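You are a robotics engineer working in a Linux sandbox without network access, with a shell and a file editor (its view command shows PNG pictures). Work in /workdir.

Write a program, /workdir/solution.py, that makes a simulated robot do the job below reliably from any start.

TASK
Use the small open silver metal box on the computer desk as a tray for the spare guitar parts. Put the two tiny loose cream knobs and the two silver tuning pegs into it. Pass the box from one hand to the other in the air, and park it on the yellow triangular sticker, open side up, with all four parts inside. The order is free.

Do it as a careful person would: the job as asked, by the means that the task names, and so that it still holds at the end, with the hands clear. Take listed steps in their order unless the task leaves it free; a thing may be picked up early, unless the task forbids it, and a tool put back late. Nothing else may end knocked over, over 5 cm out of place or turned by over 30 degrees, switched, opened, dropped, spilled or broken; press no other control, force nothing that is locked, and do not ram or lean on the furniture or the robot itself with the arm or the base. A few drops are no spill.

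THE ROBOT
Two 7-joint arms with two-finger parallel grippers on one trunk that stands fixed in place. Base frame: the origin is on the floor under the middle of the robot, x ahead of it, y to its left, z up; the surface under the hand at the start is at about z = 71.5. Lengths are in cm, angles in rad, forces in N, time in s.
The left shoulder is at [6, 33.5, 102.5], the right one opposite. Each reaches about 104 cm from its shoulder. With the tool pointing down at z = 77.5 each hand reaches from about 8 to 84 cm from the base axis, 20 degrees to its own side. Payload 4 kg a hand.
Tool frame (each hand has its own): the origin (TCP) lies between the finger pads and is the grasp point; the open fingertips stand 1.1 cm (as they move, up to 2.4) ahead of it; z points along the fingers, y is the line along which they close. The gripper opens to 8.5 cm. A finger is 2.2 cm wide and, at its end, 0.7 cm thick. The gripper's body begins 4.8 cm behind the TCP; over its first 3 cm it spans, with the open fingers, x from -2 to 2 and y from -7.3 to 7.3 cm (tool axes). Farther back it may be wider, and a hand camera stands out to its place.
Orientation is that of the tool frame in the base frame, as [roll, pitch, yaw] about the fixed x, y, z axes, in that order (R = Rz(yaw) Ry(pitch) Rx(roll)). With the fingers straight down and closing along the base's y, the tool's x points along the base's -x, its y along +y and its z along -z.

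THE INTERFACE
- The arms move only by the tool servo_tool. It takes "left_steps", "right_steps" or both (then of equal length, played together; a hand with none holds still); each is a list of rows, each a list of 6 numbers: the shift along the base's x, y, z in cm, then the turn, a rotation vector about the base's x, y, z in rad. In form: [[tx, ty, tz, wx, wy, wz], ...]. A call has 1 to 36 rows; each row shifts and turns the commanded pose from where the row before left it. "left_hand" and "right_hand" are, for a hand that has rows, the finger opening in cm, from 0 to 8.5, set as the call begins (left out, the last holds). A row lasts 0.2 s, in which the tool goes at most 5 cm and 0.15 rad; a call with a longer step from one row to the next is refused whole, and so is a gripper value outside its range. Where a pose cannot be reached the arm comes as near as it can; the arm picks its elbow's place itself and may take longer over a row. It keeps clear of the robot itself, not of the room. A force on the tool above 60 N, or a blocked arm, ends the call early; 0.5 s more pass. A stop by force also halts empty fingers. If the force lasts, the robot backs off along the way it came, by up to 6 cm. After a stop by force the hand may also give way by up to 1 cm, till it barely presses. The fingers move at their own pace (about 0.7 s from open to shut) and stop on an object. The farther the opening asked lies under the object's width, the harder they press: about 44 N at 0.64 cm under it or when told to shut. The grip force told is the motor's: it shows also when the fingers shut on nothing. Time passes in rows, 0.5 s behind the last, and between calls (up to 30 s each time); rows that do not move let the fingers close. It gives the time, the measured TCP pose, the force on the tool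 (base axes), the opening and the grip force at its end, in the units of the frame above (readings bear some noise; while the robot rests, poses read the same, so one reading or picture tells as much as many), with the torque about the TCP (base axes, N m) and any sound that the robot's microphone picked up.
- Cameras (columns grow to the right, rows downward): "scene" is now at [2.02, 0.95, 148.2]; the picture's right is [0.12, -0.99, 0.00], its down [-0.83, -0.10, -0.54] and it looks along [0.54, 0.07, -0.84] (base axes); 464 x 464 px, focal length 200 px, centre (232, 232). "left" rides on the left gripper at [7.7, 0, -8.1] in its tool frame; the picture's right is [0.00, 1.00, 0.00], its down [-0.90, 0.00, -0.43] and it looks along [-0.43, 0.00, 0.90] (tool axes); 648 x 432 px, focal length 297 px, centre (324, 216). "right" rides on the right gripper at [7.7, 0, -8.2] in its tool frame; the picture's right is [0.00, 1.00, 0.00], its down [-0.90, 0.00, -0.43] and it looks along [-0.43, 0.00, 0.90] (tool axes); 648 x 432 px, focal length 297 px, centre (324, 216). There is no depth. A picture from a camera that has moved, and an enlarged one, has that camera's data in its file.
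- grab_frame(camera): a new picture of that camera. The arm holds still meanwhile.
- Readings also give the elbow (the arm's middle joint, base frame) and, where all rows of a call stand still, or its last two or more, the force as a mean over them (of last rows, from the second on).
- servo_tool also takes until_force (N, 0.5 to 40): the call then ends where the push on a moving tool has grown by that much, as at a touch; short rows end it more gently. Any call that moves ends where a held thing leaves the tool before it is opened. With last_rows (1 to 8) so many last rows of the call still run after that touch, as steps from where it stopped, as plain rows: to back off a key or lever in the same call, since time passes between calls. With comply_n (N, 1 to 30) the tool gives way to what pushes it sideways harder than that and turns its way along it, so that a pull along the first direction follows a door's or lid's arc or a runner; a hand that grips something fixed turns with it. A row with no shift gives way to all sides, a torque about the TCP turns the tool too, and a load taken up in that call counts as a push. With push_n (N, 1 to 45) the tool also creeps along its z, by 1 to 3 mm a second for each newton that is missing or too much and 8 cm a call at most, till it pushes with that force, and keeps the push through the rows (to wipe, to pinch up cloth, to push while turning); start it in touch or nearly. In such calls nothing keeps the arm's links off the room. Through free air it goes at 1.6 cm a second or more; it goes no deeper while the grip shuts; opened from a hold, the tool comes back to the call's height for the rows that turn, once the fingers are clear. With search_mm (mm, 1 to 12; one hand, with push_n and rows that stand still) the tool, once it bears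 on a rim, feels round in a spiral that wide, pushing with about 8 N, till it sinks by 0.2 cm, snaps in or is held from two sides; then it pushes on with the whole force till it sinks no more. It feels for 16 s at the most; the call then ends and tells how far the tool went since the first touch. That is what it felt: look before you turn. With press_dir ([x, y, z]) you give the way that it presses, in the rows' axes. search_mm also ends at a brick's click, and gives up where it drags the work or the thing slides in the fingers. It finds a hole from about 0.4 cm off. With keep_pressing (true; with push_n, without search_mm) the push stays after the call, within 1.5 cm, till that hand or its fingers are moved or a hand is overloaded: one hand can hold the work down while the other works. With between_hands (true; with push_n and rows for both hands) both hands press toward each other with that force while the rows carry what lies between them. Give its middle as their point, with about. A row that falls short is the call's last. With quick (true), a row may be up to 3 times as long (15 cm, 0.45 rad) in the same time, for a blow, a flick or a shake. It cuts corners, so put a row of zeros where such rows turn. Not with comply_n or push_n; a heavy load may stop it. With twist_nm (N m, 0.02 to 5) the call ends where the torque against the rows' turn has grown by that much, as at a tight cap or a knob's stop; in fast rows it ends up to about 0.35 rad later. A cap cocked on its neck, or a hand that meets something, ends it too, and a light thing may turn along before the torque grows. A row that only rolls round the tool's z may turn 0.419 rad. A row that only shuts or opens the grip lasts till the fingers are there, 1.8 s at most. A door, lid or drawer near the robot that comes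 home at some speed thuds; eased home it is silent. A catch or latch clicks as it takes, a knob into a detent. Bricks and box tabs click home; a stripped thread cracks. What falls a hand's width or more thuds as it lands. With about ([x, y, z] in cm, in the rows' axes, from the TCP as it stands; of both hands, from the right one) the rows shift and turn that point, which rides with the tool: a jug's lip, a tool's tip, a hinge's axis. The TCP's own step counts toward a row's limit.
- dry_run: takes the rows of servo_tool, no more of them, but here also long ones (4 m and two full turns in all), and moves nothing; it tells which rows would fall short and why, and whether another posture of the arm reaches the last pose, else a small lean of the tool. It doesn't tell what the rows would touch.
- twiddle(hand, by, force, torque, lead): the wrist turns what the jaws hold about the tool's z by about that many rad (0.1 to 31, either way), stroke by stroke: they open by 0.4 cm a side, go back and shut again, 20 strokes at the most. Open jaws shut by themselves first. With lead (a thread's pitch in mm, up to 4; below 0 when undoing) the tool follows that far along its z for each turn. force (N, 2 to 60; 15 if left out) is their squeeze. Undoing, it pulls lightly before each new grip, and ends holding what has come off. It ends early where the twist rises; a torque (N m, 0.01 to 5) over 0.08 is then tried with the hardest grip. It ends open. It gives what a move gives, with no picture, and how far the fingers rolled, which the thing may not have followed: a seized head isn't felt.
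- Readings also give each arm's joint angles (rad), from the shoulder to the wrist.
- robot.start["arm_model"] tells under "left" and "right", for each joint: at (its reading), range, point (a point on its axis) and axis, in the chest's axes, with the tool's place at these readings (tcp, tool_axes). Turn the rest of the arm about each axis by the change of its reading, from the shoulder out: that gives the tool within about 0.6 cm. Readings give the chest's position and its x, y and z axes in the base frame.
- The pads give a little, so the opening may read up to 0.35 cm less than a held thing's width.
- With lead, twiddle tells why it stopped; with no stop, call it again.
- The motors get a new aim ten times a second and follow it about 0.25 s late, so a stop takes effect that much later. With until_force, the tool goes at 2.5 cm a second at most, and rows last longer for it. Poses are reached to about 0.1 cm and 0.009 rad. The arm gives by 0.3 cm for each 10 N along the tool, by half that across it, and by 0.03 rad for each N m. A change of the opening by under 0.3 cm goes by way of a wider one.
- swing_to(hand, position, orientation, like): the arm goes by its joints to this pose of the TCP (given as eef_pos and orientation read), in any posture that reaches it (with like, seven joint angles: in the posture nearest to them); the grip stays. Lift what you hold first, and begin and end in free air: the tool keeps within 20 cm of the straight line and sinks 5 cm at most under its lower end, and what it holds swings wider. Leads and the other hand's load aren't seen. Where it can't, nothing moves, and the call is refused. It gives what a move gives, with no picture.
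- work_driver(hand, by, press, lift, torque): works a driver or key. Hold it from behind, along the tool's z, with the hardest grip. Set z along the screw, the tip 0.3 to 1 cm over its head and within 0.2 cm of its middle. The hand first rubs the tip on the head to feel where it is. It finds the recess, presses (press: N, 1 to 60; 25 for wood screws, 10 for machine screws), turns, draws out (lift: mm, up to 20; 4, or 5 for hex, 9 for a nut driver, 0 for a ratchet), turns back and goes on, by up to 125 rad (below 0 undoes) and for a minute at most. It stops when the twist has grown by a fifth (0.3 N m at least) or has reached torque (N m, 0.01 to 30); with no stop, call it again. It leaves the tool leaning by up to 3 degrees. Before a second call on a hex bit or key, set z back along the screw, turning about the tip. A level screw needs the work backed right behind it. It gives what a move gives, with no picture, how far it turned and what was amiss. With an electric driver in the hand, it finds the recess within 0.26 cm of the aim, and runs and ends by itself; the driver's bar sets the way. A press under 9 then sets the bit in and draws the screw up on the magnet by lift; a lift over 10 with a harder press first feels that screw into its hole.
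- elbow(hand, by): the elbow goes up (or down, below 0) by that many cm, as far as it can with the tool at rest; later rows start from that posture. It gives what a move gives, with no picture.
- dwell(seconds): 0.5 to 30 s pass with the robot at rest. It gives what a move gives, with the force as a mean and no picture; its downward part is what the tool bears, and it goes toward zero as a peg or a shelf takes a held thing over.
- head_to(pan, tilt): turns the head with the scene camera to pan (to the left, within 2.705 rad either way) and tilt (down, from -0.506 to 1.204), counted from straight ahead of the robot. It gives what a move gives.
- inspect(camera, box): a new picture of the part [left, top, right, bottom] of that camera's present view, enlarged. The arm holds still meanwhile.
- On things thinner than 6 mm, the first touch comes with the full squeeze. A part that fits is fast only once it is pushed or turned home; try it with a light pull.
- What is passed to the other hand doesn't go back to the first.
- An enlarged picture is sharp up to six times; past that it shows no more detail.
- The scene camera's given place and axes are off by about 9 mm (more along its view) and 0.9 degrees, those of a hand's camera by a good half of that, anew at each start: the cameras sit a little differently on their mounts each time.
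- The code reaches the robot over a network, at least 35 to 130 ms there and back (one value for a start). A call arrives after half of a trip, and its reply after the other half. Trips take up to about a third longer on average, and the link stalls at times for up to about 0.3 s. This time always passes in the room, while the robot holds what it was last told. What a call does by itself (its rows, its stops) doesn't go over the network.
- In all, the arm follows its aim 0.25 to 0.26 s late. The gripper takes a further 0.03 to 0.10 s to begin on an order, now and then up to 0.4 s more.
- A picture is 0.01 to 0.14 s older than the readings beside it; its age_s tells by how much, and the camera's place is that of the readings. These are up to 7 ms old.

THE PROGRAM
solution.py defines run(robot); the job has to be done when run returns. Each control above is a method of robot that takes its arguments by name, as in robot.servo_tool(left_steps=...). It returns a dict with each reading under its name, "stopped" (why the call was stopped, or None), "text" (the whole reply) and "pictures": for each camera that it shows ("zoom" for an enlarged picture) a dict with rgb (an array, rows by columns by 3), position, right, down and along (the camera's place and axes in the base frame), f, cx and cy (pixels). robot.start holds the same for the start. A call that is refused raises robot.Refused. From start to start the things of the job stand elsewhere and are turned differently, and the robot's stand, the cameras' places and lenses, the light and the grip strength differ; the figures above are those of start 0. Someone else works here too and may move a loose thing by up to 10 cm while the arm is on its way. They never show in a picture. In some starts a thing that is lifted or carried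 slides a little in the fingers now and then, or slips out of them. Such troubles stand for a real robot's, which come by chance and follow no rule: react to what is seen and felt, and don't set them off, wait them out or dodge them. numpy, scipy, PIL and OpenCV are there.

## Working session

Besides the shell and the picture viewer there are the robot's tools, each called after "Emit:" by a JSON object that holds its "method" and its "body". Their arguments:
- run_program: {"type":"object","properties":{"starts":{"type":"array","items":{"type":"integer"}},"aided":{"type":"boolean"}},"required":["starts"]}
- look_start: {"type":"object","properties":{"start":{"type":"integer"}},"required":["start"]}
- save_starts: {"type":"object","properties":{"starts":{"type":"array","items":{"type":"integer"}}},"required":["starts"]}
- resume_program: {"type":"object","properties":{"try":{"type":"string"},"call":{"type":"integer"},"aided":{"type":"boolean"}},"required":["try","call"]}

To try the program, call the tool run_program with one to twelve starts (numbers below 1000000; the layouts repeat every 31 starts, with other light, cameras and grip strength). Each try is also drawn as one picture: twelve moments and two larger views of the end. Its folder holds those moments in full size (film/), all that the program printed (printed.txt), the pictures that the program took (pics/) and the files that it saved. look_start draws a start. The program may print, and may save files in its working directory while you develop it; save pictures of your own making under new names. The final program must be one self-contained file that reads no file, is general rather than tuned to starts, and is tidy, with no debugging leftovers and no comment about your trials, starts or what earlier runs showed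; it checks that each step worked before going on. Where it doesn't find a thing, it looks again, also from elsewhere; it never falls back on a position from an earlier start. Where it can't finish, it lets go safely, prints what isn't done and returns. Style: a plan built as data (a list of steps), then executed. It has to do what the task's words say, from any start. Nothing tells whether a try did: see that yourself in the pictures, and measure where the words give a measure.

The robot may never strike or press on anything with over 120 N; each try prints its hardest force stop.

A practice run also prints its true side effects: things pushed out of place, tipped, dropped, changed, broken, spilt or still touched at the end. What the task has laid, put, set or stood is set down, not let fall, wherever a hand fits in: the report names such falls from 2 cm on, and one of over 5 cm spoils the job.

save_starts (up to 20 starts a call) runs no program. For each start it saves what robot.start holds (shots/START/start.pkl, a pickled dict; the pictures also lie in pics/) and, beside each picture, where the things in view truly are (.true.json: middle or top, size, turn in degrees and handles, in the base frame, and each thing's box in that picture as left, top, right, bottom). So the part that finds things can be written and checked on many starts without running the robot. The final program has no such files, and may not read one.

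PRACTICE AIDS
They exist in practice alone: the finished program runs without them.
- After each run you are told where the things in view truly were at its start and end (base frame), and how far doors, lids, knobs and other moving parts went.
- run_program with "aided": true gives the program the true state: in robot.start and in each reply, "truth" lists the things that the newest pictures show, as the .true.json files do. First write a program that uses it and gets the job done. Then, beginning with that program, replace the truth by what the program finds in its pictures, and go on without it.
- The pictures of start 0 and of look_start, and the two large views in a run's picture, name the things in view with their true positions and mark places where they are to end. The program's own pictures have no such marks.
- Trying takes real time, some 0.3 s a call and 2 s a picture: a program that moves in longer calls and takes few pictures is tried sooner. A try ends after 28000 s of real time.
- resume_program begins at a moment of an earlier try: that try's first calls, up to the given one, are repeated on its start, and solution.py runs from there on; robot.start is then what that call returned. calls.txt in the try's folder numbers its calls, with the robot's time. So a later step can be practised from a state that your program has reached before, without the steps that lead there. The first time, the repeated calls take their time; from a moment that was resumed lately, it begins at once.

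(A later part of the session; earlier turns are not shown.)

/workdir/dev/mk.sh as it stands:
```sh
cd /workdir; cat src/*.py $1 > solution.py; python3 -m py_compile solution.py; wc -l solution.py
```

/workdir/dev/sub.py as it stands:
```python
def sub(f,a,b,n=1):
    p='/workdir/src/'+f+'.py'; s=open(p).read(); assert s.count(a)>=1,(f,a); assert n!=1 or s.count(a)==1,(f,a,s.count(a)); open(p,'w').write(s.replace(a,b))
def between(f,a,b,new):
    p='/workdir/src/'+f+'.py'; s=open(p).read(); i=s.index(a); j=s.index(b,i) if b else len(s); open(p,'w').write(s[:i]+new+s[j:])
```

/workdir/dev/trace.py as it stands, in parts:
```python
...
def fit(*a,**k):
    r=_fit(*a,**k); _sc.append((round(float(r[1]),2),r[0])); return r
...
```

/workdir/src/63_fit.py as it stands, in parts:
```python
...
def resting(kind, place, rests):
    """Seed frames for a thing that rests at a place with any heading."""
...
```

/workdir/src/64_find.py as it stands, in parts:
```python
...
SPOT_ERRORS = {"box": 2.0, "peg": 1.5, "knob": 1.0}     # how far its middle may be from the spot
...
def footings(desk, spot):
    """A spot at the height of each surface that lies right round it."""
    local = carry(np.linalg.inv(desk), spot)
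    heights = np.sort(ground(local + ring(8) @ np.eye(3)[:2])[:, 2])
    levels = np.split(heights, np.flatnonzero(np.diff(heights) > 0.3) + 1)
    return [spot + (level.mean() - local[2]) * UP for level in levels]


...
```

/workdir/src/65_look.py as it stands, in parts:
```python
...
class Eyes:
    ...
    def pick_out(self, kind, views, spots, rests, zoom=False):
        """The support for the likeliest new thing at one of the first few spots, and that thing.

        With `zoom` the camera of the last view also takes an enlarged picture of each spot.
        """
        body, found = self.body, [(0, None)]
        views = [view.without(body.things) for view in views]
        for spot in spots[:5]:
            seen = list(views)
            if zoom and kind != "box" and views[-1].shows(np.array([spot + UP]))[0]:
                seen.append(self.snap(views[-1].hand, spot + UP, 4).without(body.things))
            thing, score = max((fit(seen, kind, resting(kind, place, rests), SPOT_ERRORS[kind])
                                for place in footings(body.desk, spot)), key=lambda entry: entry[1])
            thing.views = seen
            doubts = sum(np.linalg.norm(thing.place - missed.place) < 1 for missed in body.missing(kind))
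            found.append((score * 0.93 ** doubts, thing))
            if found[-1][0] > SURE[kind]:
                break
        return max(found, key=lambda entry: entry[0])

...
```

```bash
cd /workdir && cat > /tmp/e.py <<'EOF'
exec(open('/workdir/dev/sub.py').read())
sub('65_look','''            thing, score = max((fit(seen, kind, resting(kind, place, rests), SPOT_ERRORS[kind])
                                for place in footings(body.desk, spot)), key=lambda entry: entry[1])
''','''            thing, score = max((fit(seen, kind, resting(kind, place, some), SPOT_ERRORS[kind])
                                for place in footings(body.desk, spot) for some in (rests[:1], rests[1:]) if some),
                               key=lambda entry: entry[1])
''')
EOF
python3 /tmp/e.py; sh dev/mk.sh dev/trace.py
```

```text
2275 solution.py
```

Emit:
{"method": "run_program", "body": {"starts": [101,102,103,104,105,106,107,108,109,110,111,112]}}

```text
start 101: the program ran to its end; ended at 446 s after 194 calls; force stops 0; side effects: none; picture: runs/021_start101/film.png
truly, at the start (base frame, cm): spare guitar knob middle [65.3, -29.4, 82.3], turned -90.0 degrees; open pedal shell middle [40.2, 3.6, 73.3], turned 8.0 degrees; spare guitar knob middle [64.8, -31.1, 82.3], turned -90.0 degrees; spare tuning peg middle [42.9, 17.6, 73.0], turned -88.0 degrees; spare tuning peg middle [44.9, -13.3, 73.0], turned 38.0 degrees; triangle sticker middle [50.1, 38.2, 71.5], turned -90.0 degrees; microphone boom middle [44.1, -18.3, 95.0], turned to -0.0 degrees (shut 0.0, open 40.0); wireless microphone middle [43.2, 4.6, 91.1], turned -90.0 degrees; square monitor screen middle [71.4, -27.3, 100.8], turned to -0.1 degrees (shut -2.0, open 15.0); headphones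 middle [75.2, -22.2, 108.7], turned -126.0 degrees; guitar pick middle [59.7, -18.0, 80.1], turned 10.0 degrees; guitar pick middle [58.5, -34.8, 80.1], turned -20.0 degrees; pen cap middle [63.7, -26.8, 80.4], turned -36.0 degrees; microphone stand middle [43.0, -34.7, 88.7], turned -90.0 degrees; guitar pick middle [62.1, -15.1, 80.1], turned -70.0 degrees; ballpoint pen middle [66.5, -23.0, 80.4], turned -36.0 degrees
truly, at the end (base frame, cm): spare guitar knob middle [51.1, 41.0, 72.9], turned 28.0 degrees; open pedal shell middle [48.5, 38.1, 73.4], turned 139.0 degrees; spare guitar knob middle [49.6, 39.2, 72.9], turned 1.0 degrees; spare tuning peg middle [46.4, 35.5, 73.5], turned -49.0 degrees; spare tuning peg middle [48.3, 37.7, 73.5], turned 143.0 degrees; triangle sticker middle [50.1, 38.2, 71.5], turned -90.0 degrees; mug middle [53.0, 65.0, 80.7], turned -90.0 degrees; control key middle [55.9, 30.9, 73.6], slid to -0.0 (shut 0.0, open 0.3); function key middle [56.0, 28.6, 73.6], slid to -0.0 (shut 0.0, open 0.3); shift key middle [57.8, 30.0, 73.7], slid to -0.0 (shut 0.0, open 0.3); caps lock key middle [59.6, 30.5, 73.8], slid to -0.0 (shut 0.0, open 0.3); alt key middle [56.1, 26.3, 73.6], slid to -0.0 (shut 0.0, open 0.3); letter z key middle [57.9, 27.1, 73.7], slid to -0.0 (shut 0.0, open 0.3); tab key middle [61.4, 30.8, 74.0], slid to -0.0 (shut 0.0, open 0.3); letter a key middle [59.7, 28.0, 73.8], slid to -0.0 (shut 0.0, open 0.3); letter x key middle [57.9, 25.2, 73.7], slid to -0.0 (shut 0.0, open 0.3)
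truly, parts that move: microphone boom turns from 0 (shut) to 40 (open) degrees: -0 at the start, -0 to -0 on the way, -0 at the end; square monitor screen turns from -2 (shut) to 15 (open) degrees: -0.1 at the start, -0.1 to -0.1 on the way, -0.1 at the end; square monitor power button slides from 0 (shut) to 2 (open) mm: -0 at the start, -0 to -0 on the way, -0 at the end; space key slides from 0 (shut) to 3 (open) mm: -0 at the start, -0 to -0 on the way, -0 at the end; second alt key slides from 0 (shut) to 3 (open) mm: -0 at the start, -0 to -0 on the way, -0 at the end; system key slides from 0 (shut) to 3 (open) mm: -0 at the start, -0 to -0 on the way, -0 at the end; letter m key slides from 0 (shut) to 3 (open) mm: -0 at the start, -0 to -0 on the way, -0 at the end; letter n key slides from 0 (shut) to 3 (open) mm: -0 at the start, -0 to -0 on the way, -0 at the end
the box stands on the sticker with all four parts in it
cpu 133 sim 445.9

start 102: the program ran to its end; ended at 757 s after 319 calls; force stops 0; side effects: none; picture: runs/021_start102/film.png
truly, at the start (base frame, cm): spare guitar knob middle [65.3, -29.4, 82.3], turned -90.0 degrees; open pedal shell middle [43.7, 20.3, 73.3], turned 41.0 degrees; spare guitar knob middle [64.8, -31.1, 82.3], turned -90.0 degrees; spare tuning peg middle [39.6, 9.6, 73.0], turned -136.0 degrees; spare tuning peg middle [42.8, -4.2, 73.0], turned -113.0 degrees; triangle sticker middle [40.4, 37.9, 71.5], turned -104.0 degrees; microphone boom middle [44.1, -18.3, 95.0], turned to -0.0 degrees (shut 0.0, open 40.0); wireless microphone middle [43.2, 4.6, 91.1], turned -90.0 degrees; square monitor screen middle [71.4, -27.3, 100.8], turned to -0.1 degrees (shut -2.0, open 15.0);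 headphones middle [75.2, -22.2, 108.7], turned -126.0 degrees; guitar pick middle [59.7, -18.0, 80.1], turned 10.0 degrees; square monitor power button middle [61.4, -38.4, 87.1], slid to -0.0 (shut 0.0, open 0.2); guitar pick middle [62.1, -15.1, 80.1], turned -70.0 degrees; pen cap middle [63.7, -26.8, 80.4], turned -36.0 degrees; ballpoint pen middle [66.5, -23.0, 80.4], turned -36.0 degrees; guitar pick middle [58.5, -34.8, 80.1], turned -20.0 degrees
truly, at the end (base frame, cm): spare guitar knob middle [40.8, 41.2, 72.9], turned 94.0 degrees; open pedal shell middle [39.0, 37.5, 73.4], turned -25.0 degrees; spare guitar knob middle [39.5, 38.6, 72.9], turned 18.0 degrees; spare tuning peg middle [37.9, 34.7, 73.5], turned 155.0 degrees; spare tuning peg middle [39.1, 37.5, 72.8], turned 144.0 degrees; triangle sticker middle [40.4, 37.9, 71.5], turned -104.0 degrees; mug middle [53.0, 65.0, 80.7], turned -90.0 degrees; control key middle [55.9, 30.9, 73.6], slid to -0.0 (shut 0.0, open 0.3); function key middle [56.0, 28.6, 73.6], slid to -0.0 (shut 0.0, open 0.3); string packet middle [42.0, 74.0, 76.3], turned -73.0 degrees; shift key middle [57.8, 30.0, 73.7], slid to -0.0 (shut 0.0, open 0.3); alt key middle [56.1, 26.3, 73.6], slid to -0.0 (shut 0.0, open 0.3); microphone boom middle [44.1, -18.3, 95.0], turned to -0.0 degrees (shut 0.0, open 40.0); caps lock key middle [59.6, 30.5, 73.8], slid to -0.0 (shut 0.0, open 0.3); letter z key middle [57.9, 27.1, 73.7], slid to -0.0 (shut 0.0, open 0.3); letter x key middle [57.9, 25.2, 73.7], slid to -0.0 (shut 0.0, open 0.3)
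truly, parts that move: microphone boom turns from 0 (shut) to 40 (open) degrees: -0 at the start, -0 to -0 on the way, -0 at the end; square monitor screen turns from -2 (shut) to 15 (open) degrees: -0.1 at the start, -0.1 to -0.1 on the way, -0.1 at the end; square monitor power button slides from 0 (shut) to 2 (open) mm: -0 at the start, -0 to -0 on the way, -0 at the end; lamp neck turns from -5 (shut) to 12 (open) degrees: 0 at the start, 0 to 0 on the way, 0 at the end; wide monitor screen turns from -2 (shut) to 15 (open) degrees: -0.1 at the start, -0.1 to -0.1 on the way, -0.1 at the end; alt key slides from 0 (shut) to 3 (open) mm: -0 at the start, -0 to -0 on the way, -0 at the end; space key slides from 0 (shut) to 3 (open) mm: -0 at the start, -0 to -0 on the way, -0 at the end; letter c key slides from 0 (shut) to 3 (open) mm: -0 at the start, -0 to -0 on the way, -0 at the end
trouble in 'pass the box from the right hand to the left': the box is no longer where it was seen
trouble in 'put the first knob into the box': the knob slipped out of the right hand
trouble in 'put the second peg into the box': the peg slipped out of the left hand
the box stands on the sticker with all four parts in it
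cpu 279 sim 756.4

start 103: the program ran to its end; ended at 506 s after 201 calls; force stops 0; side effects: none; picture: runs/021_start103/film.png
truly, at the start (base frame, cm): spare guitar knob middle [60.3, -34.4, 82.3], turned -90.0 degrees; open pedal shell middle [38.6, 11.5, 73.3], turned -29.0 degrees; spare guitar knob middle [59.8, -36.0, 82.3], turned -90.0 degrees; spare tuning peg middle [33.8, 26.2, 73.0], turned 121.0 degrees; spare tuning peg middle [42.0, 0.4, 73.0], turned -142.0 degrees; triangle sticker middle [45.1, 33.2, 71.5], turned -90.0 degrees; microphone boom middle [39.1, -23.3, 95.0], turned to -0.0 degrees (shut 0.0, open 40.0); wireless microphone middle [38.2, -0.4, 91.1], turned -90.0 degrees; headphones middle [70.3, -27.1, 108.7], turned -126.0 degrees; square monitor screen middle [66.4, -32.3, 100.8], turned to -0.1 degrees (shut -2.0, open 15.0); guitar pick middle [54.7, -23.0, 80.1], turned 10.0 degrees; guitar pick middle [57.1, -20.1, 80.1], turned -70.0 degrees; control key middle [50.9, 25.9, 73.6], slid to -0.0 (shut 0.0, open 0.3); function key middle [51.0, 23.6, 73.6], slid to -0.0 (shut 0.0, open 0.3); shift key middle [52.8, 25.0, 73.7], slid to -0.0 (shut 0.0, open 0.3); letter z key middle [52.9, 22.1, 73.7], slid to -0.0 (shut 0.0, open 0.3)
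truly, at the end (base frame, cm): spare guitar knob middle [46.1, 36.4, 72.9], turned 30.0 degrees; open pedal shell middle [43.8, 33.4, 73.4], turned -40.0 degrees; spare guitar knob middle [44.9, 34.7, 72.9], turned 3.0 degrees; spare tuning peg middle [42.1, 30.7, 73.5], turned 153.0 degrees; spare tuning peg middle [43.4, 33.0, 73.5], turned 161.0 degrees; triangle sticker middle [45.1, 33.2, 71.5], turned -90.0 degrees; mug middle [48.0, 60.0, 80.7], turned -90.0 degrees; control key middle [50.9, 25.9, 73.6], slid to -0.0 (shut 0.0, open 0.3); function key middle [51.0, 23.6, 73.6], slid to -0.0 (shut 0.0, open 0.3); shift key middle [52.8, 25.0, 73.7], slid to -0.0 (shut 0.0, open 0.3); caps lock key middle [54.6, 25.5, 73.8], slid to -0.0 (shut 0.0, open 0.3); alt key middle [51.1, 21.3, 73.6], slid to -0.0 (shut 0.0, open 0.3); letter z key middle [52.9, 22.1, 73.7], slid to -0.0 (shut 0.0, open 0.3); microphone boom middle [39.1, -23.3, 95.0], turned to -0.0 degrees (shut 0.0, open 40.0); tab key middle [56.4, 25.8, 74.0], slid to -0.0 (shut 0.0, open 0.3); letter a key middle [54.7, 23.0, 73.8], slid to -0.0 (shut 0.0, open 0.3)
truly, parts that move: microphone boom turns from 0 (shut) to 40 (open) degrees: -0 at the start, -0 to -0 on the way, -0 at the end; square monitor screen turns from -2 (shut) to 15 (open) degrees: -0.1 at the start, -0.1 to -0.1 on the way, -0.1 at the end; control key slides from 0 (shut) to 3 (open) mm: -0 at the start, -0 to -0 on the way, -0 at the end; function key slides from 0 (shut) to 3 (open) mm: -0 at the start, -0 to -0 on the way, -0 at the end; shift key slides from 0 (shut) to 3 (open) mm: -0 at the start, -0 to -0 on the way, -0 at the end; letter z key slides from 0 (shut) to 3 (open) mm: -0 at the start, -0 to -0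 on the way, -0 at the end; keypad period key slides from 0 (shut) to 3 (open) mm: -0 at the start, -0 to -0 on the way, -0 at the end; keypad enter key slides from 0 (shut) to 3 (open) mm: -0 at the start, -0 to -0 on the way, -0 at the end
trouble in 'pass the box from the right hand to the left': the box slipped out of the right hand
the box stands on the sticker with all four parts in it
cpu 252 sim 505.6

start 104: the program ran to its end; ended at 501 s after 199 calls; force stops 0; side effects: none; picture: runs/021_start104/film.png
truly, at the start (base frame, cm): spare guitar knob middle [65.3, -34.4, 82.3], turned -90.0 degrees; open pedal shell middle [42.6, 9.5, 73.3], turned 104.0 degrees; spare tuning peg middle [47.8, 22.4, 73.0], turned 17.0 degrees; spare tuning peg middle [40.0, -1.2, 73.0], turned -24.0 degrees; triangle sticker middle [43.8, 34.8, 71.5], turned -88.0 degrees; microphone boom middle [44.1, -23.3, 95.0], turned to -0.0 degrees (shut 0.0, open 40.0); wireless microphone middle [43.2, -0.4, 91.1], turned -90.0 degrees; control key middle [55.9, 25.9, 73.6], slid to -0.0 (shut 0.0, open 0.3); function key middle [56.0, 23.6, 73.6], slid to -0.0 (shut 0.0, open 0.3); alt key middle [56.1, 21.3, 73.6], slid to -0.0 (shut 0.0, open 0.3); shift key middle [57.8, 25.0, 73.7], slid to -0.0 (shut 0.0, open 0.3); letter z key middle [57.9, 22.1, 73.7], slid to -0.0 (shut 0.0, open 0.3); letter x key middle [57.9, 20.2, 73.7], slid to -0.0 (shut 0.0, open 0.3); caps lock key middle [59.6, 25.5, 73.8], slid to -0.0 (shut 0.0, open 0.3); letter a key middle [59.7, 23.0, 73.8], slid to -0.0 (shut 0.0, open 0.3); letter c key middle [58.0, 18.4, 73.7], slid to -0.0 (shut 0.0, open 0.3)
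truly, at the end (base frame, cm): spare guitar knob middle [44.5, 38.0, 72.9], turned 42.0 degrees; open pedal shell middle [42.7, 34.8, 73.4], turned -28.0 degrees; spare guitar knob middle [43.3, 36.1, 72.9], turned 12.0 degrees; spare tuning peg middle [41.1, 32.1, 73.5], turned 164.0 degrees; spare tuning peg middle [42.5, 34.2, 73.5], turned 156.0 degrees; triangle sticker middle [43.8, 34.8, 71.5], turned -88.0 degrees; mug middle [53.0, 60.0, 80.7], turned -90.0 degrees; control key middle [55.9, 25.9, 73.6], slid to -0.0 (shut 0.0, open 0.3); string packet middle [42.0, 69.0, 76.3], turned -73.0 degrees; microphone boom middle [44.1, -23.3, 95.0], turned to -0.0 degrees (shut 0.0, open 40.0); function key middle [56.0, 23.6, 73.6], slid to -0.0 (shut 0.0, open 0.3); shift key middle [57.8, 25.0, 73.7], slid to -0.0 (shut 0.0, open 0.3); alt key middle [56.1, 21.3, 73.6], slid to -0.0 (shut 0.0, open 0.3); caps lock key middle [59.6, 25.5, 73.8], slid to -0.0 (shut 0.0, open 0.3); letter z key middle [57.9, 22.1, 73.7], slid to -0.0 (shut 0.0, open 0.3); tab key middle [61.4, 25.8, 74.0], slid to -0.0 (shut 0.0, open 0.3)
truly, parts that move: microphone boom turns from 0 (shut) to 40 (open) degrees: -0 at the start, -0 to -0 on the way, -0 at the end; control key slides from 0 (shut) to 3 (open) mm: -0 at the start, -0 to -0 on the way, -0 at the end; function key slides from 0 (shut) to 3 (open) mm: -0 at the start, -0 to -0 on the way, -0 at the end; alt key slides from 0 (shut) to 3 (open) mm: -0 at the start, -0 to -0 on the way, -0 at the end; shift key slides from 0 (shut) to 3 (open) mm: -0 at the start, -0 to -0 on the way, -0 at the end; letter z key slides from 0 (shut) to 3 (open) mm: -0 at the start, -0 to -0 on the way, -0 at the end; letter x key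 slides from 0 (shut) to 3 (open) mm: -0 at the start, -0 to -0 on the way, -0 at the end; caps lock key slides from 0 (shut) to 3 (open) mm: -0 at the start, -0 to -0 on the way, -0 at the end
trouble in 'pass the box from the right hand to the left': the right hand was blocked at the box
the box stands on the sticker with all four parts in it
cpu 186 sim 498.5

start 105: the program ran to its end; ended at 474 s after 197 calls; force stops 0; side effects: none; picture: runs/021_start105/film.png
truly, at the start (base frame, cm): spare guitar knob middle [70.3, -34.4, 82.3], turned -90.0 degrees; open pedal shell middle [44.3, 7.0, 73.3], turned 164.0 degrees; spare guitar knob middle [69.8, -36.1, 82.3], turned -90.0 degrees; spare tuning peg middle [51.4, 21.7, 73.0], turned -65.0 degrees; spare tuning peg middle [45.7, -12.4, 73.0], turned 37.0 degrees; triangle sticker middle [44.4, 34.5, 71.5], turned 84.0 degrees; wireless microphone middle [48.2, -0.4, 91.1], turned -90.0 degrees; microphone boom middle [49.1, -23.3, 95.0], turned to -0.0 degrees (shut 0.0, open 40.0); microphone stand middle [48.0, -39.7, 88.7], turned -90.0 degrees; space key middle [61.4, 14.5, 73.5], slid to -0.0 (shut 0.0, open 0.3); second alt key middle [61.6, 7.7, 73.5], slid to -0.0 (shut 0.0, open 0.3); alt key middle [61.1, 21.3, 73.6], slid to -0.0 (shut 0.0, open 0.3); letter n key middle [63.2, 13.0, 73.7], slid to -0.0 (shut 0.0, open 0.3); letter b key middle [63.2, 14.8, 73.7], slid to -0.0 (shut 0.0, open 0.3); letter m key middle [63.3, 11.1, 73.7], slid to -0.0 (shut 0.0, open 0.3); letter v key middle [63.1, 16.6, 73.7], slid to -0.0 (shut 0.0, open 0.3)
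truly, at the end (base frame, cm): spare guitar knob middle [47.8, 37.5, 72.9], turned 41.0 degrees; open pedal shell middle [45.7, 34.3, 73.4], turned 150.0 degrees; spare guitar knob middle [46.5, 35.4, 72.9], turned 12.0 degrees; spare tuning peg middle [43.9, 31.3, 73.5], turned -33.0 degrees; spare tuning peg middle [45.6, 33.7, 73.5], turned 148.0 degrees; triangle sticker middle [44.4, 34.5, 71.5], turned 84.0 degrees; mug middle [58.0, 60.0, 80.7], turned -90.0 degrees; control key middle [60.9, 25.9, 73.6], slid to -0.0 (shut 0.0, open 0.3); string packet middle [47.0, 69.0, 76.3], turned -73.0 degrees; function key middle [61.0, 23.6, 73.6], slid to -0.0 (shut 0.0, open 0.3); shift key middle [62.8, 25.0, 73.7], slid to -0.0 (shut 0.0, open 0.3); alt key middle [61.1, 21.3, 73.6], slid to -0.0 (shut 0.0, open 0.3); microphone boom middle [49.1, -23.3, 95.0], turned to -0.0 degrees (shut 0.0, open 40.0); caps lock key middle [64.6, 25.5, 73.8], slid to -0.0 (shut 0.0, open 0.3); letter z key middle [62.9, 22.1, 73.7], slid to -0.0 (shut 0.0, open 0.3); letter a key middle [64.7, 23.0, 73.8], slid to -0.0 (shut 0.0, open 0.3)
truly, parts that move: microphone boom turns from 0 (shut) to 40 (open) degrees: -0 at the start, -0 to -0 on the way, -0 at the end; space key slides from 0 (shut) to 3 (open) mm: -0 at the start, -0 to -0 on the way, -0 at the end; second alt key slides from 0 (shut) to 3 (open) mm: -0 at the start, -0 to -0 on the way, -0 at the end; alt key slides from 0 (shut) to 3 (open) mm: -0 at the start, -0 to -0 on the way, -0 at the end; letter n key slides from 0 (shut) to 3 (open) mm: -0 at the start, -0 to -0 on the way, -0 at the end; letter b key slides from 0 (shut) to 3 (open) mm: -0 at the start, -0 to -0 on the way, -0 at the end; letter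 m key slides from 0 (shut) to 3 (open) mm: -0 at the start, -0 to -0 on the way, -0 at the end; letter v key slides from 0 (shut) to 3 (open) mm: -0 at the start, -0 to -0 on the way, -0 at the end
the box stands on the sticker with all four parts in it
cpu 138 sim 474.0

start 106: the program ran to its end; ended at 484 s after 199 calls; force stops 0; side effects: none; picture: runs/021_start106/film.png
truly, at the start (base frame, cm): spare guitar knob middle [70.3, -34.4, 82.3], turned -90.0 degrees; open pedal shell middle [45.2, 7.9, 73.3], turned 175.0 degrees; spare guitar knob middle [69.8, -36.0, 82.3], turned -90.0 degrees; spare tuning peg middle [47.3, 23.8, 73.0], turned -91.0 degrees; spare tuning peg middle [42.2, -25.7, 73.0], turned 80.0 degrees; triangle sticker middle [44.9, 35.1, 71.5], turned 175.0 degrees; wireless microphone middle [48.2, -0.4, 91.1], turned -90.0 degrees; function key middle [61.0, 23.6, 73.6], slid to -0.0 (shut 0.0, open 0.3); alt key middle [61.1, 21.3, 73.6], slid to -0.0 (shut 0.0, open 0.3); control key middle [60.9, 25.9, 73.6], slid to -0.0 (shut 0.0, open 0.3); letter z key middle [62.9, 22.1, 73.7], slid to -0.0 (shut 0.0, open 0.3); shift key middle [62.8, 25.0, 73.7], slid to -0.0 (shut 0.0, open 0.3); letter x key middle [62.9, 20.3, 73.7], slid to -0.0 (shut 0.0, open 0.3); letter c key middle [63.0, 18.4, 73.7], slid to -0.0 (shut 0.0, open 0.3); space key middle [61.3, 14.5, 73.5], slid to -0.0 (shut 0.0, open 0.3); letter v key middle [63.1, 16.6, 73.7], slid to -0.0 (shut 0.0, open 0.3)
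truly, at the end (base frame, cm): spare guitar knob middle [47.2, 40.1, 72.9], turned 44.0 degrees; open pedal shell middle [45.2, 36.3, 73.4], turned 151.0 degrees; spare guitar knob middle [45.9, 38.1, 72.9], turned 12.0 degrees; spare tuning peg middle [43.6, 33.8, 73.5], turned 154.0 degrees; spare tuning peg middle [44.5, 35.8, 73.5], turned -28.0 degrees; triangle sticker middle [44.9, 35.1, 71.5], turned 175.0 degrees; mug middle [58.0, 60.0, 80.7], turned -90.0 degrees; string packet middle [47.0, 69.0, 76.3], turned -73.0 degrees; control key middle [60.9, 25.9, 73.6], slid to -0.0 (shut 0.0, open 0.3); microphone boom middle [49.1, -23.3, 95.0], turned to -0.0 degrees (shut 0.0, open 40.0); function key middle [61.0, 23.6, 73.6], slid to -0.0 (shut 0.0, open 0.3); shift key middle [62.8, 25.0, 73.7], slid to -0.0 (shut 0.0, open 0.3); alt key middle [61.1, 21.3, 73.6], slid to -0.0 (shut 0.0, open 0.3); caps lock key middle [64.6, 25.5, 73.8], slid to -0.0 (shut 0.0, open 0.3); letter z key middle [62.9, 22.1, 73.7], slid to -0.0 (shut 0.0, open 0.3); letter a key middle [64.7, 23.0, 73.8], slid to -0.0 (shut 0.0, open 0.3)
truly, parts that move: function key slides from 0 (shut) to 3 (open) mm: -0 at the start, -0 to -0 on the way, -0 at the end; alt key slides from 0 (shut) to 3 (open) mm: -0 at the start, -0 to -0 on the way, -0 at the end; control key slides from 0 (shut) to 3 (open) mm: -0 at the start, -0 to -0 on the way, -0 at the end; letter z key slides from 0 (shut) to 3 (open) mm: -0 at the start, -0 to -0 on the way, -0 at the end; shift key slides from 0 (shut) to 3 (open) mm: -0 at the start, -0 to -0 on the way, -0 at the end; letter x key slides from 0 (shut) to 3 (open) mm: -0 at the start, -0 to -0 on the way, -0 at the end; letter c key slides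 from 0 (shut) to 3 (open) mm: -0 at the start, -0 to -0 on the way, -0 at the end; space key slides from 0 (shut) to 3 (open) mm: -0 at the start, -0 to -0 on the way, -0 at the end
the box stands on the sticker with all four parts in it
cpu 152 sim 482.2

start 107: the program ran to its end; ended at 520 s after 210 calls; force stops 0; side effects: none; picture: runs/021_start107/film.png
truly, at the start (base frame, cm): spare guitar knob middle [70.3, -34.4, 82.3], turned -90.0 degrees; open pedal shell middle [46.0, -1.2, 73.3], turned -2.0 degrees; spare guitar knob middle [69.8, -36.1, 82.3], turned -90.0 degrees; spare tuning peg middle [49.8, 22.8, 73.0], turned -111.0 degrees; spare tuning peg middle [48.9, -20.5, 73.0], turned -101.0 degrees; triangle sticker middle [55.1, 33.2, 71.5], turned -90.0 degrees; microphone boom middle [49.1, -23.3, 95.0], turned to -0.0 degrees (shut 0.0, open 40.0); wireless microphone middle [48.2, -0.4, 91.1], turned -90.0 degrees; square monitor screen middle [76.4, -32.3, 100.8], turned to -0.1 degrees (shut -2.0, open 15.0); microphone stand middle [48.0, -39.7, 88.7], turned -90.0 degrees; guitar pick middle [64.7, -23.0, 80.1], turned 10.0 degrees; headphones middle [80.2, -27.2, 108.7], turned -126.0 degrees; guitar pick middle [67.1, -20.1, 80.1], turned -70.0 degrees; guitar pick middle [63.5, -39.8, 80.1], turned -20.0 degrees; pen cap middle [68.7, -31.8, 80.4], turned -36.0 degrees; ballpoint pen middle [71.5, -28.0, 80.4], turned -36.0 degrees
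truly, at the end (base frame, cm): spare guitar knob middle [54.1, 33.6, 72.9], turned 26.0 degrees; open pedal shell middle [53.7, 32.9, 73.4], turned 144.0 degrees; spare guitar knob middle [55.7, 35.7, 72.9], turned 5.0 degrees; spare tuning peg middle [51.9, 30.2, 73.5], turned 174.0 degrees; spare tuning peg middle [53.0, 32.0, 73.5], turned -11.0 degrees; triangle sticker middle [55.1, 33.2, 71.5], turned -90.0 degrees; control key middle [60.9, 25.9, 73.6], slid to -0.0 (shut 0.0, open 0.3); mug middle [58.0, 60.0, 80.7], turned -90.0 degrees; function key middle [61.0, 23.6, 73.6], slid to -0.0 (shut 0.0, open 0.3); shift key middle [62.8, 25.0, 73.7], slid to -0.0 (shut 0.0, open 0.3); caps lock key middle [64.6, 25.5, 73.8], slid to -0.0 (shut 0.0, open 0.3); alt key middle [61.1, 21.3, 73.6], slid to -0.0 (shut 0.0, open 0.3); letter z key middle [62.9, 22.1, 73.7], slid to -0.0 (shut 0.0, open 0.3); tab key middle [66.4, 25.8, 74.0], slid to -0.0 (shut 0.0, open 0.3); letter a key middle [64.7, 23.0, 73.8], slid to -0.0 (shut 0.0, open 0.3); letter x key middle [62.9, 20.2, 73.7], slid to -0.0 (shut 0.0, open 0.3)
truly, parts that move: microphone boom turns from 0 (shut) to 40 (open) degrees: -0 at the start, -0 to -0 on the way, -0 at the end; square monitor screen turns from -2 (shut) to 15 (open) degrees: -0.1 at the start, -0.2 to -0.1 on the way, -0.2 at the end; space key slides from 0 (shut) to 3 (open) mm: -0 at the start, -0 to -0 on the way, -0 at the end; alt key slides from 0 (shut) to 3 (open) mm: -0 at the start, -0 to -0 on the way, -0 at the end; letter v key slides from 0 (shut) to 3 (open) mm: -0 at the start, -0 to -0 on the way, -0 at the end; letter b key slides from 0 (shut) to 3 (open) mm: -0 at the start, -0 to -0 on the way, -0 at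 the end; function key slides from 0 (shut) to 3 (open) mm: -0 at the start, -0 to -0 on the way, -0 at the end; letter c key slides from 0 (shut) to 3 (open) mm: -0 at the start, -0 to -0 on the way, -0 at the end
trouble in 'put the first knob into the box': the right hand shut to 0.00 cm at the knob
the box stands on the sticker with all four parts in it
cpu 169 sim 519.9

start 108: the program ran to its end; ended at 528 s after 211 calls; force stops 0; side effects: none; picture: runs/021_start108/film.png
truly, at the start (base frame, cm): spare guitar knob middle [70.3, -34.4, 82.3], turned -90.0 degrees; open pedal shell middle [47.7, 7.4, 73.3], turned -179.0 degrees; spare guitar knob middle [69.8, -36.1, 82.3], turned -90.0 degrees; spare tuning peg middle [43.6, 18.8, 73.0], turned 18.0 degrees; spare tuning peg middle [44.4, -14.8, 73.0], turned -7.0 degrees; triangle sticker middle [47.5, 34.2, 71.5], turned 152.0 degrees; wireless microphone middle [48.2, -0.4, 91.1], turned -90.0 degrees; microphone stand middle [48.0, -39.7, 88.7], turned -90.0 degrees; alt key middle [61.1, 21.3, 73.6], slid to -0.0 (shut 0.0, open 0.3); function key middle [61.0, 23.6, 73.6], slid to -0.0 (shut 0.0, open 0.3); space key middle [61.4, 14.5, 73.5], slid to -0.0 (shut 0.0, open 0.3); control key middle [60.9, 25.9, 73.6], slid to -0.0 (shut 0.0, open 0.3); letter c key middle [63.0, 18.4, 73.7], slid to -0.0 (shut 0.0, open 0.3); letter x key middle [62.9, 20.2, 73.7], slid to -0.0 (shut 0.0, open 0.3); letter v key middle [63.1, 16.6, 73.7], slid to -0.0 (shut 0.0, open 0.3); letter z key middle [62.9, 22.1, 73.7], slid to -0.0 (shut 0.0, open 0.3)
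truly, at the end (base frame, cm): spare guitar knob middle [50.2, 38.9, 72.9], turned 38.0 degrees; open pedal shell middle [48.1, 35.3, 73.4], turned 149.0 degrees; spare guitar knob middle [48.9, 37.0, 72.9], turned 10.0 degrees; spare tuning peg middle [47.3, 34.6, 73.5], turned -27.0 degrees; spare tuning peg middle [46.4, 32.5, 73.5], turned 157.0 degrees; triangle sticker middle [47.5, 34.2, 71.5], turned 152.0 degrees; mug middle [58.0, 60.0, 80.7], turned -90.0 degrees; string packet middle [47.0, 69.0, 76.3], turned -73.0 degrees; control key middle [60.9, 25.9, 73.6], slid to -0.0 (shut 0.0, open 0.3); function key middle [61.0, 23.6, 73.6], slid to -0.0 (shut 0.0, open 0.3); shift key middle [62.8, 25.0, 73.7], slid to -0.0 (shut 0.0, open 0.3); alt key middle [61.1, 21.3, 73.6], slid to -0.0 (shut 0.0, open 0.3); caps lock key middle [64.6, 25.5, 73.8], slid to -0.0 (shut 0.0, open 0.3); letter z key middle [62.9, 22.1, 73.7], slid to -0.0 (shut 0.0, open 0.3); microphone boom middle [49.1, -23.3, 95.0], turned to -0.0 degrees (shut 0.0, open 40.0); tab key middle [66.4, 25.8, 74.0], slid to -0.0 (shut 0.0, open 0.3)
truly, parts that move: alt key slides from 0 (shut) to 3 (open) mm: -0 at the start, -0 to -0 on the way, -0 at the end; function key slides from 0 (shut) to 3 (open) mm: -0 at the start, -0 to -0 on the way, -0 at the end; space key slides from 0 (shut) to 3 (open) mm: -0 at the start, -0 to -0 on the way, -0 at the end; control key slides from 0 (shut) to 3 (open) mm: -0 at the start, -0 to -0 on the way, -0 at the end; letter c key slides from 0 (shut) to 3 (open) mm: -0 at the start, -0 to -0 on the way, -0 at the end; letter x key slides from 0 (shut) to 3 (open) mm: -0 at the start, -0 to -0 on the way, -0 at the end; letter v key slides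 from 0 (shut) to 3 (open) mm: -0 at the start, -0 to -0 on the way, -0 at the end; letter z key slides from 0 (shut) to 3 (open) mm: -0 at the start, -0 to -0 on the way, -0 at the end
trouble in 'put the first peg into the box': the left hand shut to 0.00 cm at the peg
the box stands on the sticker with all four parts in it
cpu 166 sim 528.2

start 109: the program ran to its end; ended at 492 s after 199 calls; force stops 0; side effects: none; picture: runs/021_start109/film.png
truly, at the start (base frame, cm): spare guitar knob middle [80.3, -24.4, 82.3], turned -90.0 degrees; open pedal shell middle [58.7, 12.8, 73.3], turned -175.0 degrees; spare guitar knob middle [79.8, -26.0, 82.3], turned -90.0 degrees; spare tuning peg middle [61.4, 26.8, 73.0], turned -68.0 degrees; spare tuning peg middle [61.0, -2.9, 73.0], turned -137.0 degrees; triangle sticker middle [55.6, 40.8, 71.5], turned -2.0 degrees; wireless microphone middle [58.2, 9.6, 91.1], turned -90.0 degrees; alt key middle [71.1, 31.3, 73.6], slid to -0.0 (shut 0.0, open 0.3); space key middle [71.3, 24.5, 73.5], slid to -0.0 (shut 0.0, open 0.3); function key middle [71.0, 33.6, 73.6], slid to -0.0 (shut 0.0, open 0.3); control key middle [70.9, 35.9, 73.6], slid to -0.0 (shut 0.0, open 0.3); letter c key middle [73.0, 28.4, 73.7], slid to -0.0 (shut 0.0, open 0.3); letter v key middle [73.1, 26.6, 73.7], slid to -0.0 (shut 0.0, open 0.3); letter x key middle [72.9, 30.3, 73.7], slid to -0.0 (shut 0.0, open 0.3); letter b key middle [73.2, 24.8, 73.7], slid to -0.0 (shut 0.0, open 0.3); letter z key middle [72.9, 32.1, 73.7], slid to -0.0 (shut 0.0, open 0.3)
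truly, at the end (base frame, cm): spare guitar knob middle [57.8, 43.1, 72.9], turned 27.0 degrees; open pedal shell middle [55.4, 39.6, 73.4], turned 146.0 degrees; spare guitar knob middle [56.4, 41.1, 72.9], turned 8.0 degrees; spare tuning peg middle [53.3, 36.7, 73.5], turned -39.0 degrees; spare tuning peg middle [55.1, 39.1, 73.5], turned 147.0 degrees; triangle sticker middle [55.6, 40.8, 71.5], turned -1.0 degrees; control key middle [70.9, 35.9, 73.6], slid to -0.0 (shut 0.0, open 0.3); function key middle [71.0, 33.6, 73.6], slid to -0.0 (shut 0.0, open 0.3); shift key middle [72.8, 35.0, 73.7], slid to -0.0 (shut 0.0, open 0.3); alt key middle [71.1, 31.3, 73.6], slid to -0.0 (shut 0.0, open 0.3); letter z key middle [72.9, 32.1, 73.7], slid to -0.0 (shut 0.0, open 0.3); caps lock key middle [74.6, 35.5, 73.8], slid to -0.0 (shut 0.0, open 0.3); mug middle [68.0, 70.0, 80.7], turned -90.0 degrees; letter x key middle [72.9, 30.3, 73.7], slid to -0.0 (shut 0.0, open 0.3); letter a key middle [74.7, 33.0, 73.8], slid to -0.0 (shut 0.0, open 0.3); wireless microphone middle [58.2, 9.6, 91.1], turned -90.0 degrees
truly, parts that move: alt key slides from 0 (shut) to 3 (open) mm: -0 at the start, -0 to -0 on the way, -0 at the end; space key slides from 0 (shut) to 3 (open) mm: -0 at the start, -0 to -0 on the way, -0 at the end; function key slides from 0 (shut) to 3 (open) mm: -0 at the start, -0 to -0 on the way, -0 at the end; control key slides from 0 (shut) to 3 (open) mm: -0 at the start, -0 to -0 on the way, -0 at the end; letter c key slides from 0 (shut) to 3 (open) mm: -0 at the start, -0 to -0 on the way, -0 at the end; letter v key slides from 0 (shut) to 3 (open) mm: -0 at the start, -0 to -0 on the way, -0 at the end; letter x key slides from 0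 (shut) to 3 (open) mm: -0 at the start, -0 to -0 on the way, -0 at the end; letter b key slides from 0 (shut) to 3 (open) mm: -0 at the start, -0 to -0 on the way, -0 at the end
the box stands on the sticker with all four parts in it
cpu 155 sim 485.7

start 110: the program ran to its end; ended at 456 s after 188 calls; force stops 0; side effects: none; picture: runs/021_start110/film.png
truly, at the start (base frame, cm): open pedal shell middle [46.3, 8.7, 73.3], turned 24.0 degrees; spare tuning peg middle [42.4, 19.1, 73.0], turned -104.0 degrees; spare tuning peg middle [44.1, -4.7, 73.0], turned -69.0 degrees; triangle sticker middle [47.8, 29.3, 71.5], turned 173.0 degrees; wireless microphone middle [48.2, -0.4, 91.1], turned -90.0 degrees; alt key middle [61.1, 21.3, 73.6], slid to -0.0 (shut 0.0, open 0.3); function key middle [61.0, 23.6, 73.6], slid to -0.0 (shut 0.0, open 0.3); space key middle [61.3, 14.5, 73.5], slid to -0.0 (shut 0.0, open 0.3); letter c key middle [63.0, 18.4, 73.7], slid to -0.0 (shut 0.0, open 0.3); letter x key middle [62.9, 20.3, 73.7], slid to -0.0 (shut 0.0, open 0.3); letter v key middle [63.1, 16.6, 73.7], slid to -0.0 (shut 0.0, open 0.3); letter z key middle [62.9, 22.1, 73.7], slid to -0.0 (shut 0.0, open 0.3); control key middle [60.9, 25.9, 73.6], slid to -0.0 (shut 0.0, open 0.3); letter b key middle [63.2, 14.8, 73.7], slid to -0.0 (shut 0.0, open 0.3); shift key middle [62.8, 25.0, 73.7], slid to -0.0 (shut 0.0, open 0.3); letter n key middle [63.2, 13.0, 73.7], slid to -0.0 (shut 0.0, open 0.3)
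truly, at the end (base frame, cm): spare guitar knob middle [49.9, 33.8, 72.9], turned 37.0 degrees; open pedal shell middle [48.0, 30.6, 73.4], turned -33.0 degrees; spare guitar knob middle [48.8, 32.0, 72.9], turned 6.0 degrees; spare tuning peg middle [46.1, 28.0, 73.5], turned 176.0 degrees; spare tuning peg middle [47.7, 29.8, 73.5], turned 166.0 degrees; triangle sticker middle [47.8, 29.3, 71.5], turned 173.0 degrees; control key middle [60.9, 25.9, 73.6], slid to -0.0 (shut 0.0, open 0.3); function key middle [61.0, 23.6, 73.6], slid to -0.0 (shut 0.0, open 0.3); shift key middle [62.8, 25.0, 73.7], slid to -0.0 (shut 0.0, open 0.3); alt key middle [61.1, 21.3, 73.6], slid to -0.0 (shut 0.0, open 0.3); mug middle [58.0, 60.0, 80.7], turned -90.0 degrees; caps lock key middle [64.6, 25.5, 73.8], slid to -0.0 (shut 0.0, open 0.3); letter z key middle [62.9, 22.1, 73.7], slid to -0.0 (shut 0.0, open 0.3); letter x key middle [62.9, 20.3, 73.7], slid to -0.0 (shut 0.0, open 0.3); letter a key middle [64.7, 23.0, 73.8], slid to -0.0 (shut 0.0, open 0.3); tab key middle [66.4, 25.8, 74.0], slid to -0.0 (shut 0.0, open 0.3)
truly, parts that move: alt key slides from 0 (shut) to 3 (open) mm: -0 at the start, -0 to -0 on the way, -0 at the end; function key slides from 0 (shut) to 3 (open) mm: -0 at the start, -0 to -0 on the way, -0 at the end; space key slides from 0 (shut) to 3 (open) mm: -0 at the start, -0 to -0 on the way, -0 at the end; letter c key slides from 0 (shut) to 3 (open) mm: -0 at the start, -0 to -0 on the way, -0 at the end; letter x key slides from 0 (shut) to 3 (open) mm: -0 at the start, -0 to -0 on the way, -0 at the end; letter v key slides from 0 (shut) to 3 (open) mm: -0 at the start, -0 to -0 on the way, -0 at the end; letter z key slides from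 0 (shut) to 3 (open) mm: -0 at the start, -0 to -0 on the way, -0 at the end; control key slides from 0 (shut) to 3 (open) mm: -0 at the start, -0 to -0 on the way, -0 at the end
the box stands on the sticker with all four parts in it
cpu 142 sim 455.8

start 111: the program ran to its end; ended at 427 s after 185 calls; force stops 0; side effects: none; picture: runs/021_start111/film.png
truly, at the start (base frame, cm): spare guitar knob middle [70.3, -34.4, 82.3], turned -90.0 degrees; open pedal shell middle [46.6, 15.6, 73.3], turned -81.0 degrees; spare guitar knob middle [69.8, -36.1, 82.3], turned -90.0 degrees; spare tuning peg middle [50.0, 22.9, 73.0], turned 154.0 degrees; spare tuning peg middle [45.6, -0.9, 73.0], turned 175.0 degrees; triangle sticker middle [55.1, 33.2, 71.5], turned -90.0 degrees; wireless microphone middle [48.2, -0.4, 91.1], turned -90.0 degrees; control key middle [60.9, 25.9, 73.6], slid to -0.0 (shut 0.0, open 0.3); function key middle [61.0, 23.6, 73.6], slid to -0.0 (shut 0.0, open 0.3); alt key middle [61.1, 21.3, 73.6], slid to -0.0 (shut 0.0, open 0.3); shift key middle [62.8, 25.0, 73.7], slid to -0.0 (shut 0.0, open 0.3); letter z key middle [62.9, 22.1, 73.7], slid to -0.0 (shut 0.0, open 0.3); letter x key middle [62.9, 20.2, 73.7], slid to -0.0 (shut 0.0, open 0.3); letter c key middle [63.0, 18.4, 73.7], slid to -0.0 (shut 0.0, open 0.3); caps lock key middle [64.6, 25.5, 73.8], slid to -0.0 (shut 0.0, open 0.3); letter a key middle [64.7, 23.0, 73.8], slid to -0.0 (shut 0.0, open 0.3)
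truly, at the end (base frame, cm): spare guitar knob middle [55.8, 36.0, 72.9], turned 34.0 degrees; open pedal shell middle [53.5, 32.8, 73.4], turned -36.0 degrees; spare guitar knob middle [54.3, 34.1, 72.9], turned 6.0 degrees; spare tuning peg middle [51.5, 30.3, 73.5], turned 164.0 degrees; spare tuning peg middle [53.3, 32.5, 73.5], turned 172.0 degrees; triangle sticker middle [55.1, 33.2, 71.5], turned -90.0 degrees; control key middle [60.9, 25.9, 73.6], slid to -0.0 (shut 0.0, open 0.3); mug middle [58.0, 60.0, 80.7], turned -90.0 degrees; function key middle [61.0, 23.6, 73.6], slid to -0.0 (shut 0.0, open 0.3); shift key middle [62.8, 25.0, 73.7], slid to -0.0 (shut 0.0, open 0.3); caps lock key middle [64.6, 25.5, 73.8], slid to -0.0 (shut 0.0, open 0.3); alt key middle [61.1, 21.3, 73.6], slid to -0.0 (shut 0.0, open 0.3); letter z key middle [62.9, 22.1, 73.7], slid to -0.0 (shut 0.0, open 0.3); tab key middle [66.4, 25.8, 74.0], slid to -0.0 (shut 0.0, open 0.3); letter a key middle [64.7, 23.0, 73.8], slid to -0.0 (shut 0.0, open 0.3); letter x key middle [62.9, 20.2, 73.7], slid to -0.0 (shut 0.0, open 0.3)
truly, parts that move: control key slides from 0 (shut) to 3 (open) mm: -0 at the start, -0 to -0 on the way, -0 at the end; function key slides from 0 (shut) to 3 (open) mm: -0 at the start, -0 to -0 on the way, -0 at the end; alt key slides from 0 (shut) to 3 (open) mm: -0 at the start, -0 to -0 on the way, -0 at the end; shift key slides from 0 (shut) to 3 (open) mm: -0 at the start, -0 to -0 on the way, -0 at the end; letter z key slides from 0 (shut) to 3 (open) mm: -0 at the start, -0 to -0 on the way, -0 at the end; letter x key slides from 0 (shut) to 3 (open) mm: -0 at the start, -0 to -0 on the way, -0 at the end; letter c key slides from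 0 (shut) to 3 (open) mm: -0 at the start, -0 to -0 on the way, -0 at the end; caps lock key slides from 0 (shut) to 3 (open) mm: -0 at the start, -0 to -0 on the way, -0 at the end
the box stands on the sticker with all four parts in it
cpu 209 sim 424.9

start 112: the program ran to its end; ended at 562 s after 246 calls; force stops 0; side effects: none; picture: runs/021_start112/film.png
truly, at the start (base frame, cm): spare guitar knob middle [70.3, -34.4, 82.3], turned -90.0 degrees; open pedal shell middle [45.4, -4.4, 73.3], turned 63.0 degrees; spare guitar knob middle [69.8, -36.0, 82.3], turned -90.0 degrees; spare tuning peg middle [52.5, 21.2, 73.0], turned -11.0 degrees; spare tuning peg middle [51.8, -15.4, 73.0], turned 135.0 degrees; triangle sticker middle [47.2, 32.0, 71.5], turned -81.0 degrees; square monitor power button middle [66.4, -43.3, 87.1], slid to -0.0 (shut 0.0, open 0.2); microphone boom middle [49.1, -23.3, 95.0], turned to -0.0 degrees (shut 0.0, open 40.0); square monitor screen middle [76.4, -32.3, 100.8], turned to -0.1 degrees (shut -2.0, open 15.0); guitar pick middle [63.5, -39.8, 80.1], turned -20.0 degrees; soda can middle [67.2, -50.5, 85.1], turned -95.0 degrees; wireless microphone middle [48.2, -0.4, 91.1], turned -90.0 degrees; microphone stand middle [48.0, -39.7, 88.7], turned -90.0 degrees; pen cap middle [68.7, -31.7, 80.4], turned -36.0 degrees; headphones middle [80.3, -27.1, 108.7], turned -126.0 degrees; small glass middle [71.9, -47.3, 82.6], turned -90.0 degrees
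truly, at the end (base frame, cm): spare guitar knob middle [48.4, 35.4, 72.9], turned 137.0 degrees; open pedal shell middle [46.3, 32.2, 73.4], turned -31.0 degrees; spare guitar knob middle [46.9, 33.2, 72.9], turned 10.0 degrees; spare tuning peg middle [44.5, 29.4, 73.5], turned -48.0 degrees; spare tuning peg middle [46.2, 31.2, 73.5], turned -40.0 degrees; triangle sticker middle [47.2, 32.0, 71.5], turned -81.0 degrees; control key middle [60.9, 25.9, 73.6], slid to -0.0 (shut 0.0, open 0.3); mug middle [58.0, 60.0, 80.7], turned -90.0 degrees; function key middle [61.0, 23.6, 73.6], slid to -0.0 (shut 0.0, open 0.3); shift key middle [62.8, 25.0, 73.7], slid to -0.0 (shut 0.0, open 0.3); alt key middle [61.1, 21.3, 73.6], slid to -0.0 (shut 0.0, open 0.3); caps lock key middle [64.6, 25.5, 73.8], slid to -0.0 (shut 0.0, open 0.3); string packet middle [47.0, 69.0, 76.3], turned -73.0 degrees; letter z key middle [62.9, 22.1, 73.7], slid to -0.0 (shut 0.0, open 0.3); microphone boom middle [49.1, -23.3, 95.0], turned to -0.0 degrees (shut 0.0, open 40.0); letter a key middle [64.7, 23.0, 73.8], slid to -0.0 (shut 0.0, open 0.3)
truly, parts that move: square monitor power button slides from 0 (shut) to 2 (open) mm: -0 at the start, -0 to -0 on the way, -0 at the end; microphone boom turns from 0 (shut) to 40 (open) degrees: -0 at the start, -0 to -0 on the way, -0 at the end; square monitor screen turns from -2 (shut) to 15 (open) degrees: -0.1 at the start, -0.1 to -0.1 on the way, -0.1 at the end; lamp neck turns from -5 (shut) to 12 (open) degrees: 0 at the start, 0 to 0 on the way, 0 at the end; lamp head turns from 0 (shut) to 144 (open) degrees: 0 at the start, 0 to 0 on the way, 0 at the end; space key slides from 0 (shut) to 3 (open) mm: -0 at the start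, -0 to -0 on the way, -0 at the end; alt key slides from 0 (shut) to 3 (open) mm: -0 at the start, -0 to -0 on the way, -0 at the end; function key slides from 0 (shut) to 3 (open) mm: -0 at the start, -0 to -0 on the way, -0 at the end
trouble in 'put the first knob into the box': the knob slipped out of the right hand
trouble in 'put the first peg into the box': the peg slipped out of the left hand
the box stands on the sticker with all four parts in it
cpu 166 sim 561.7
```

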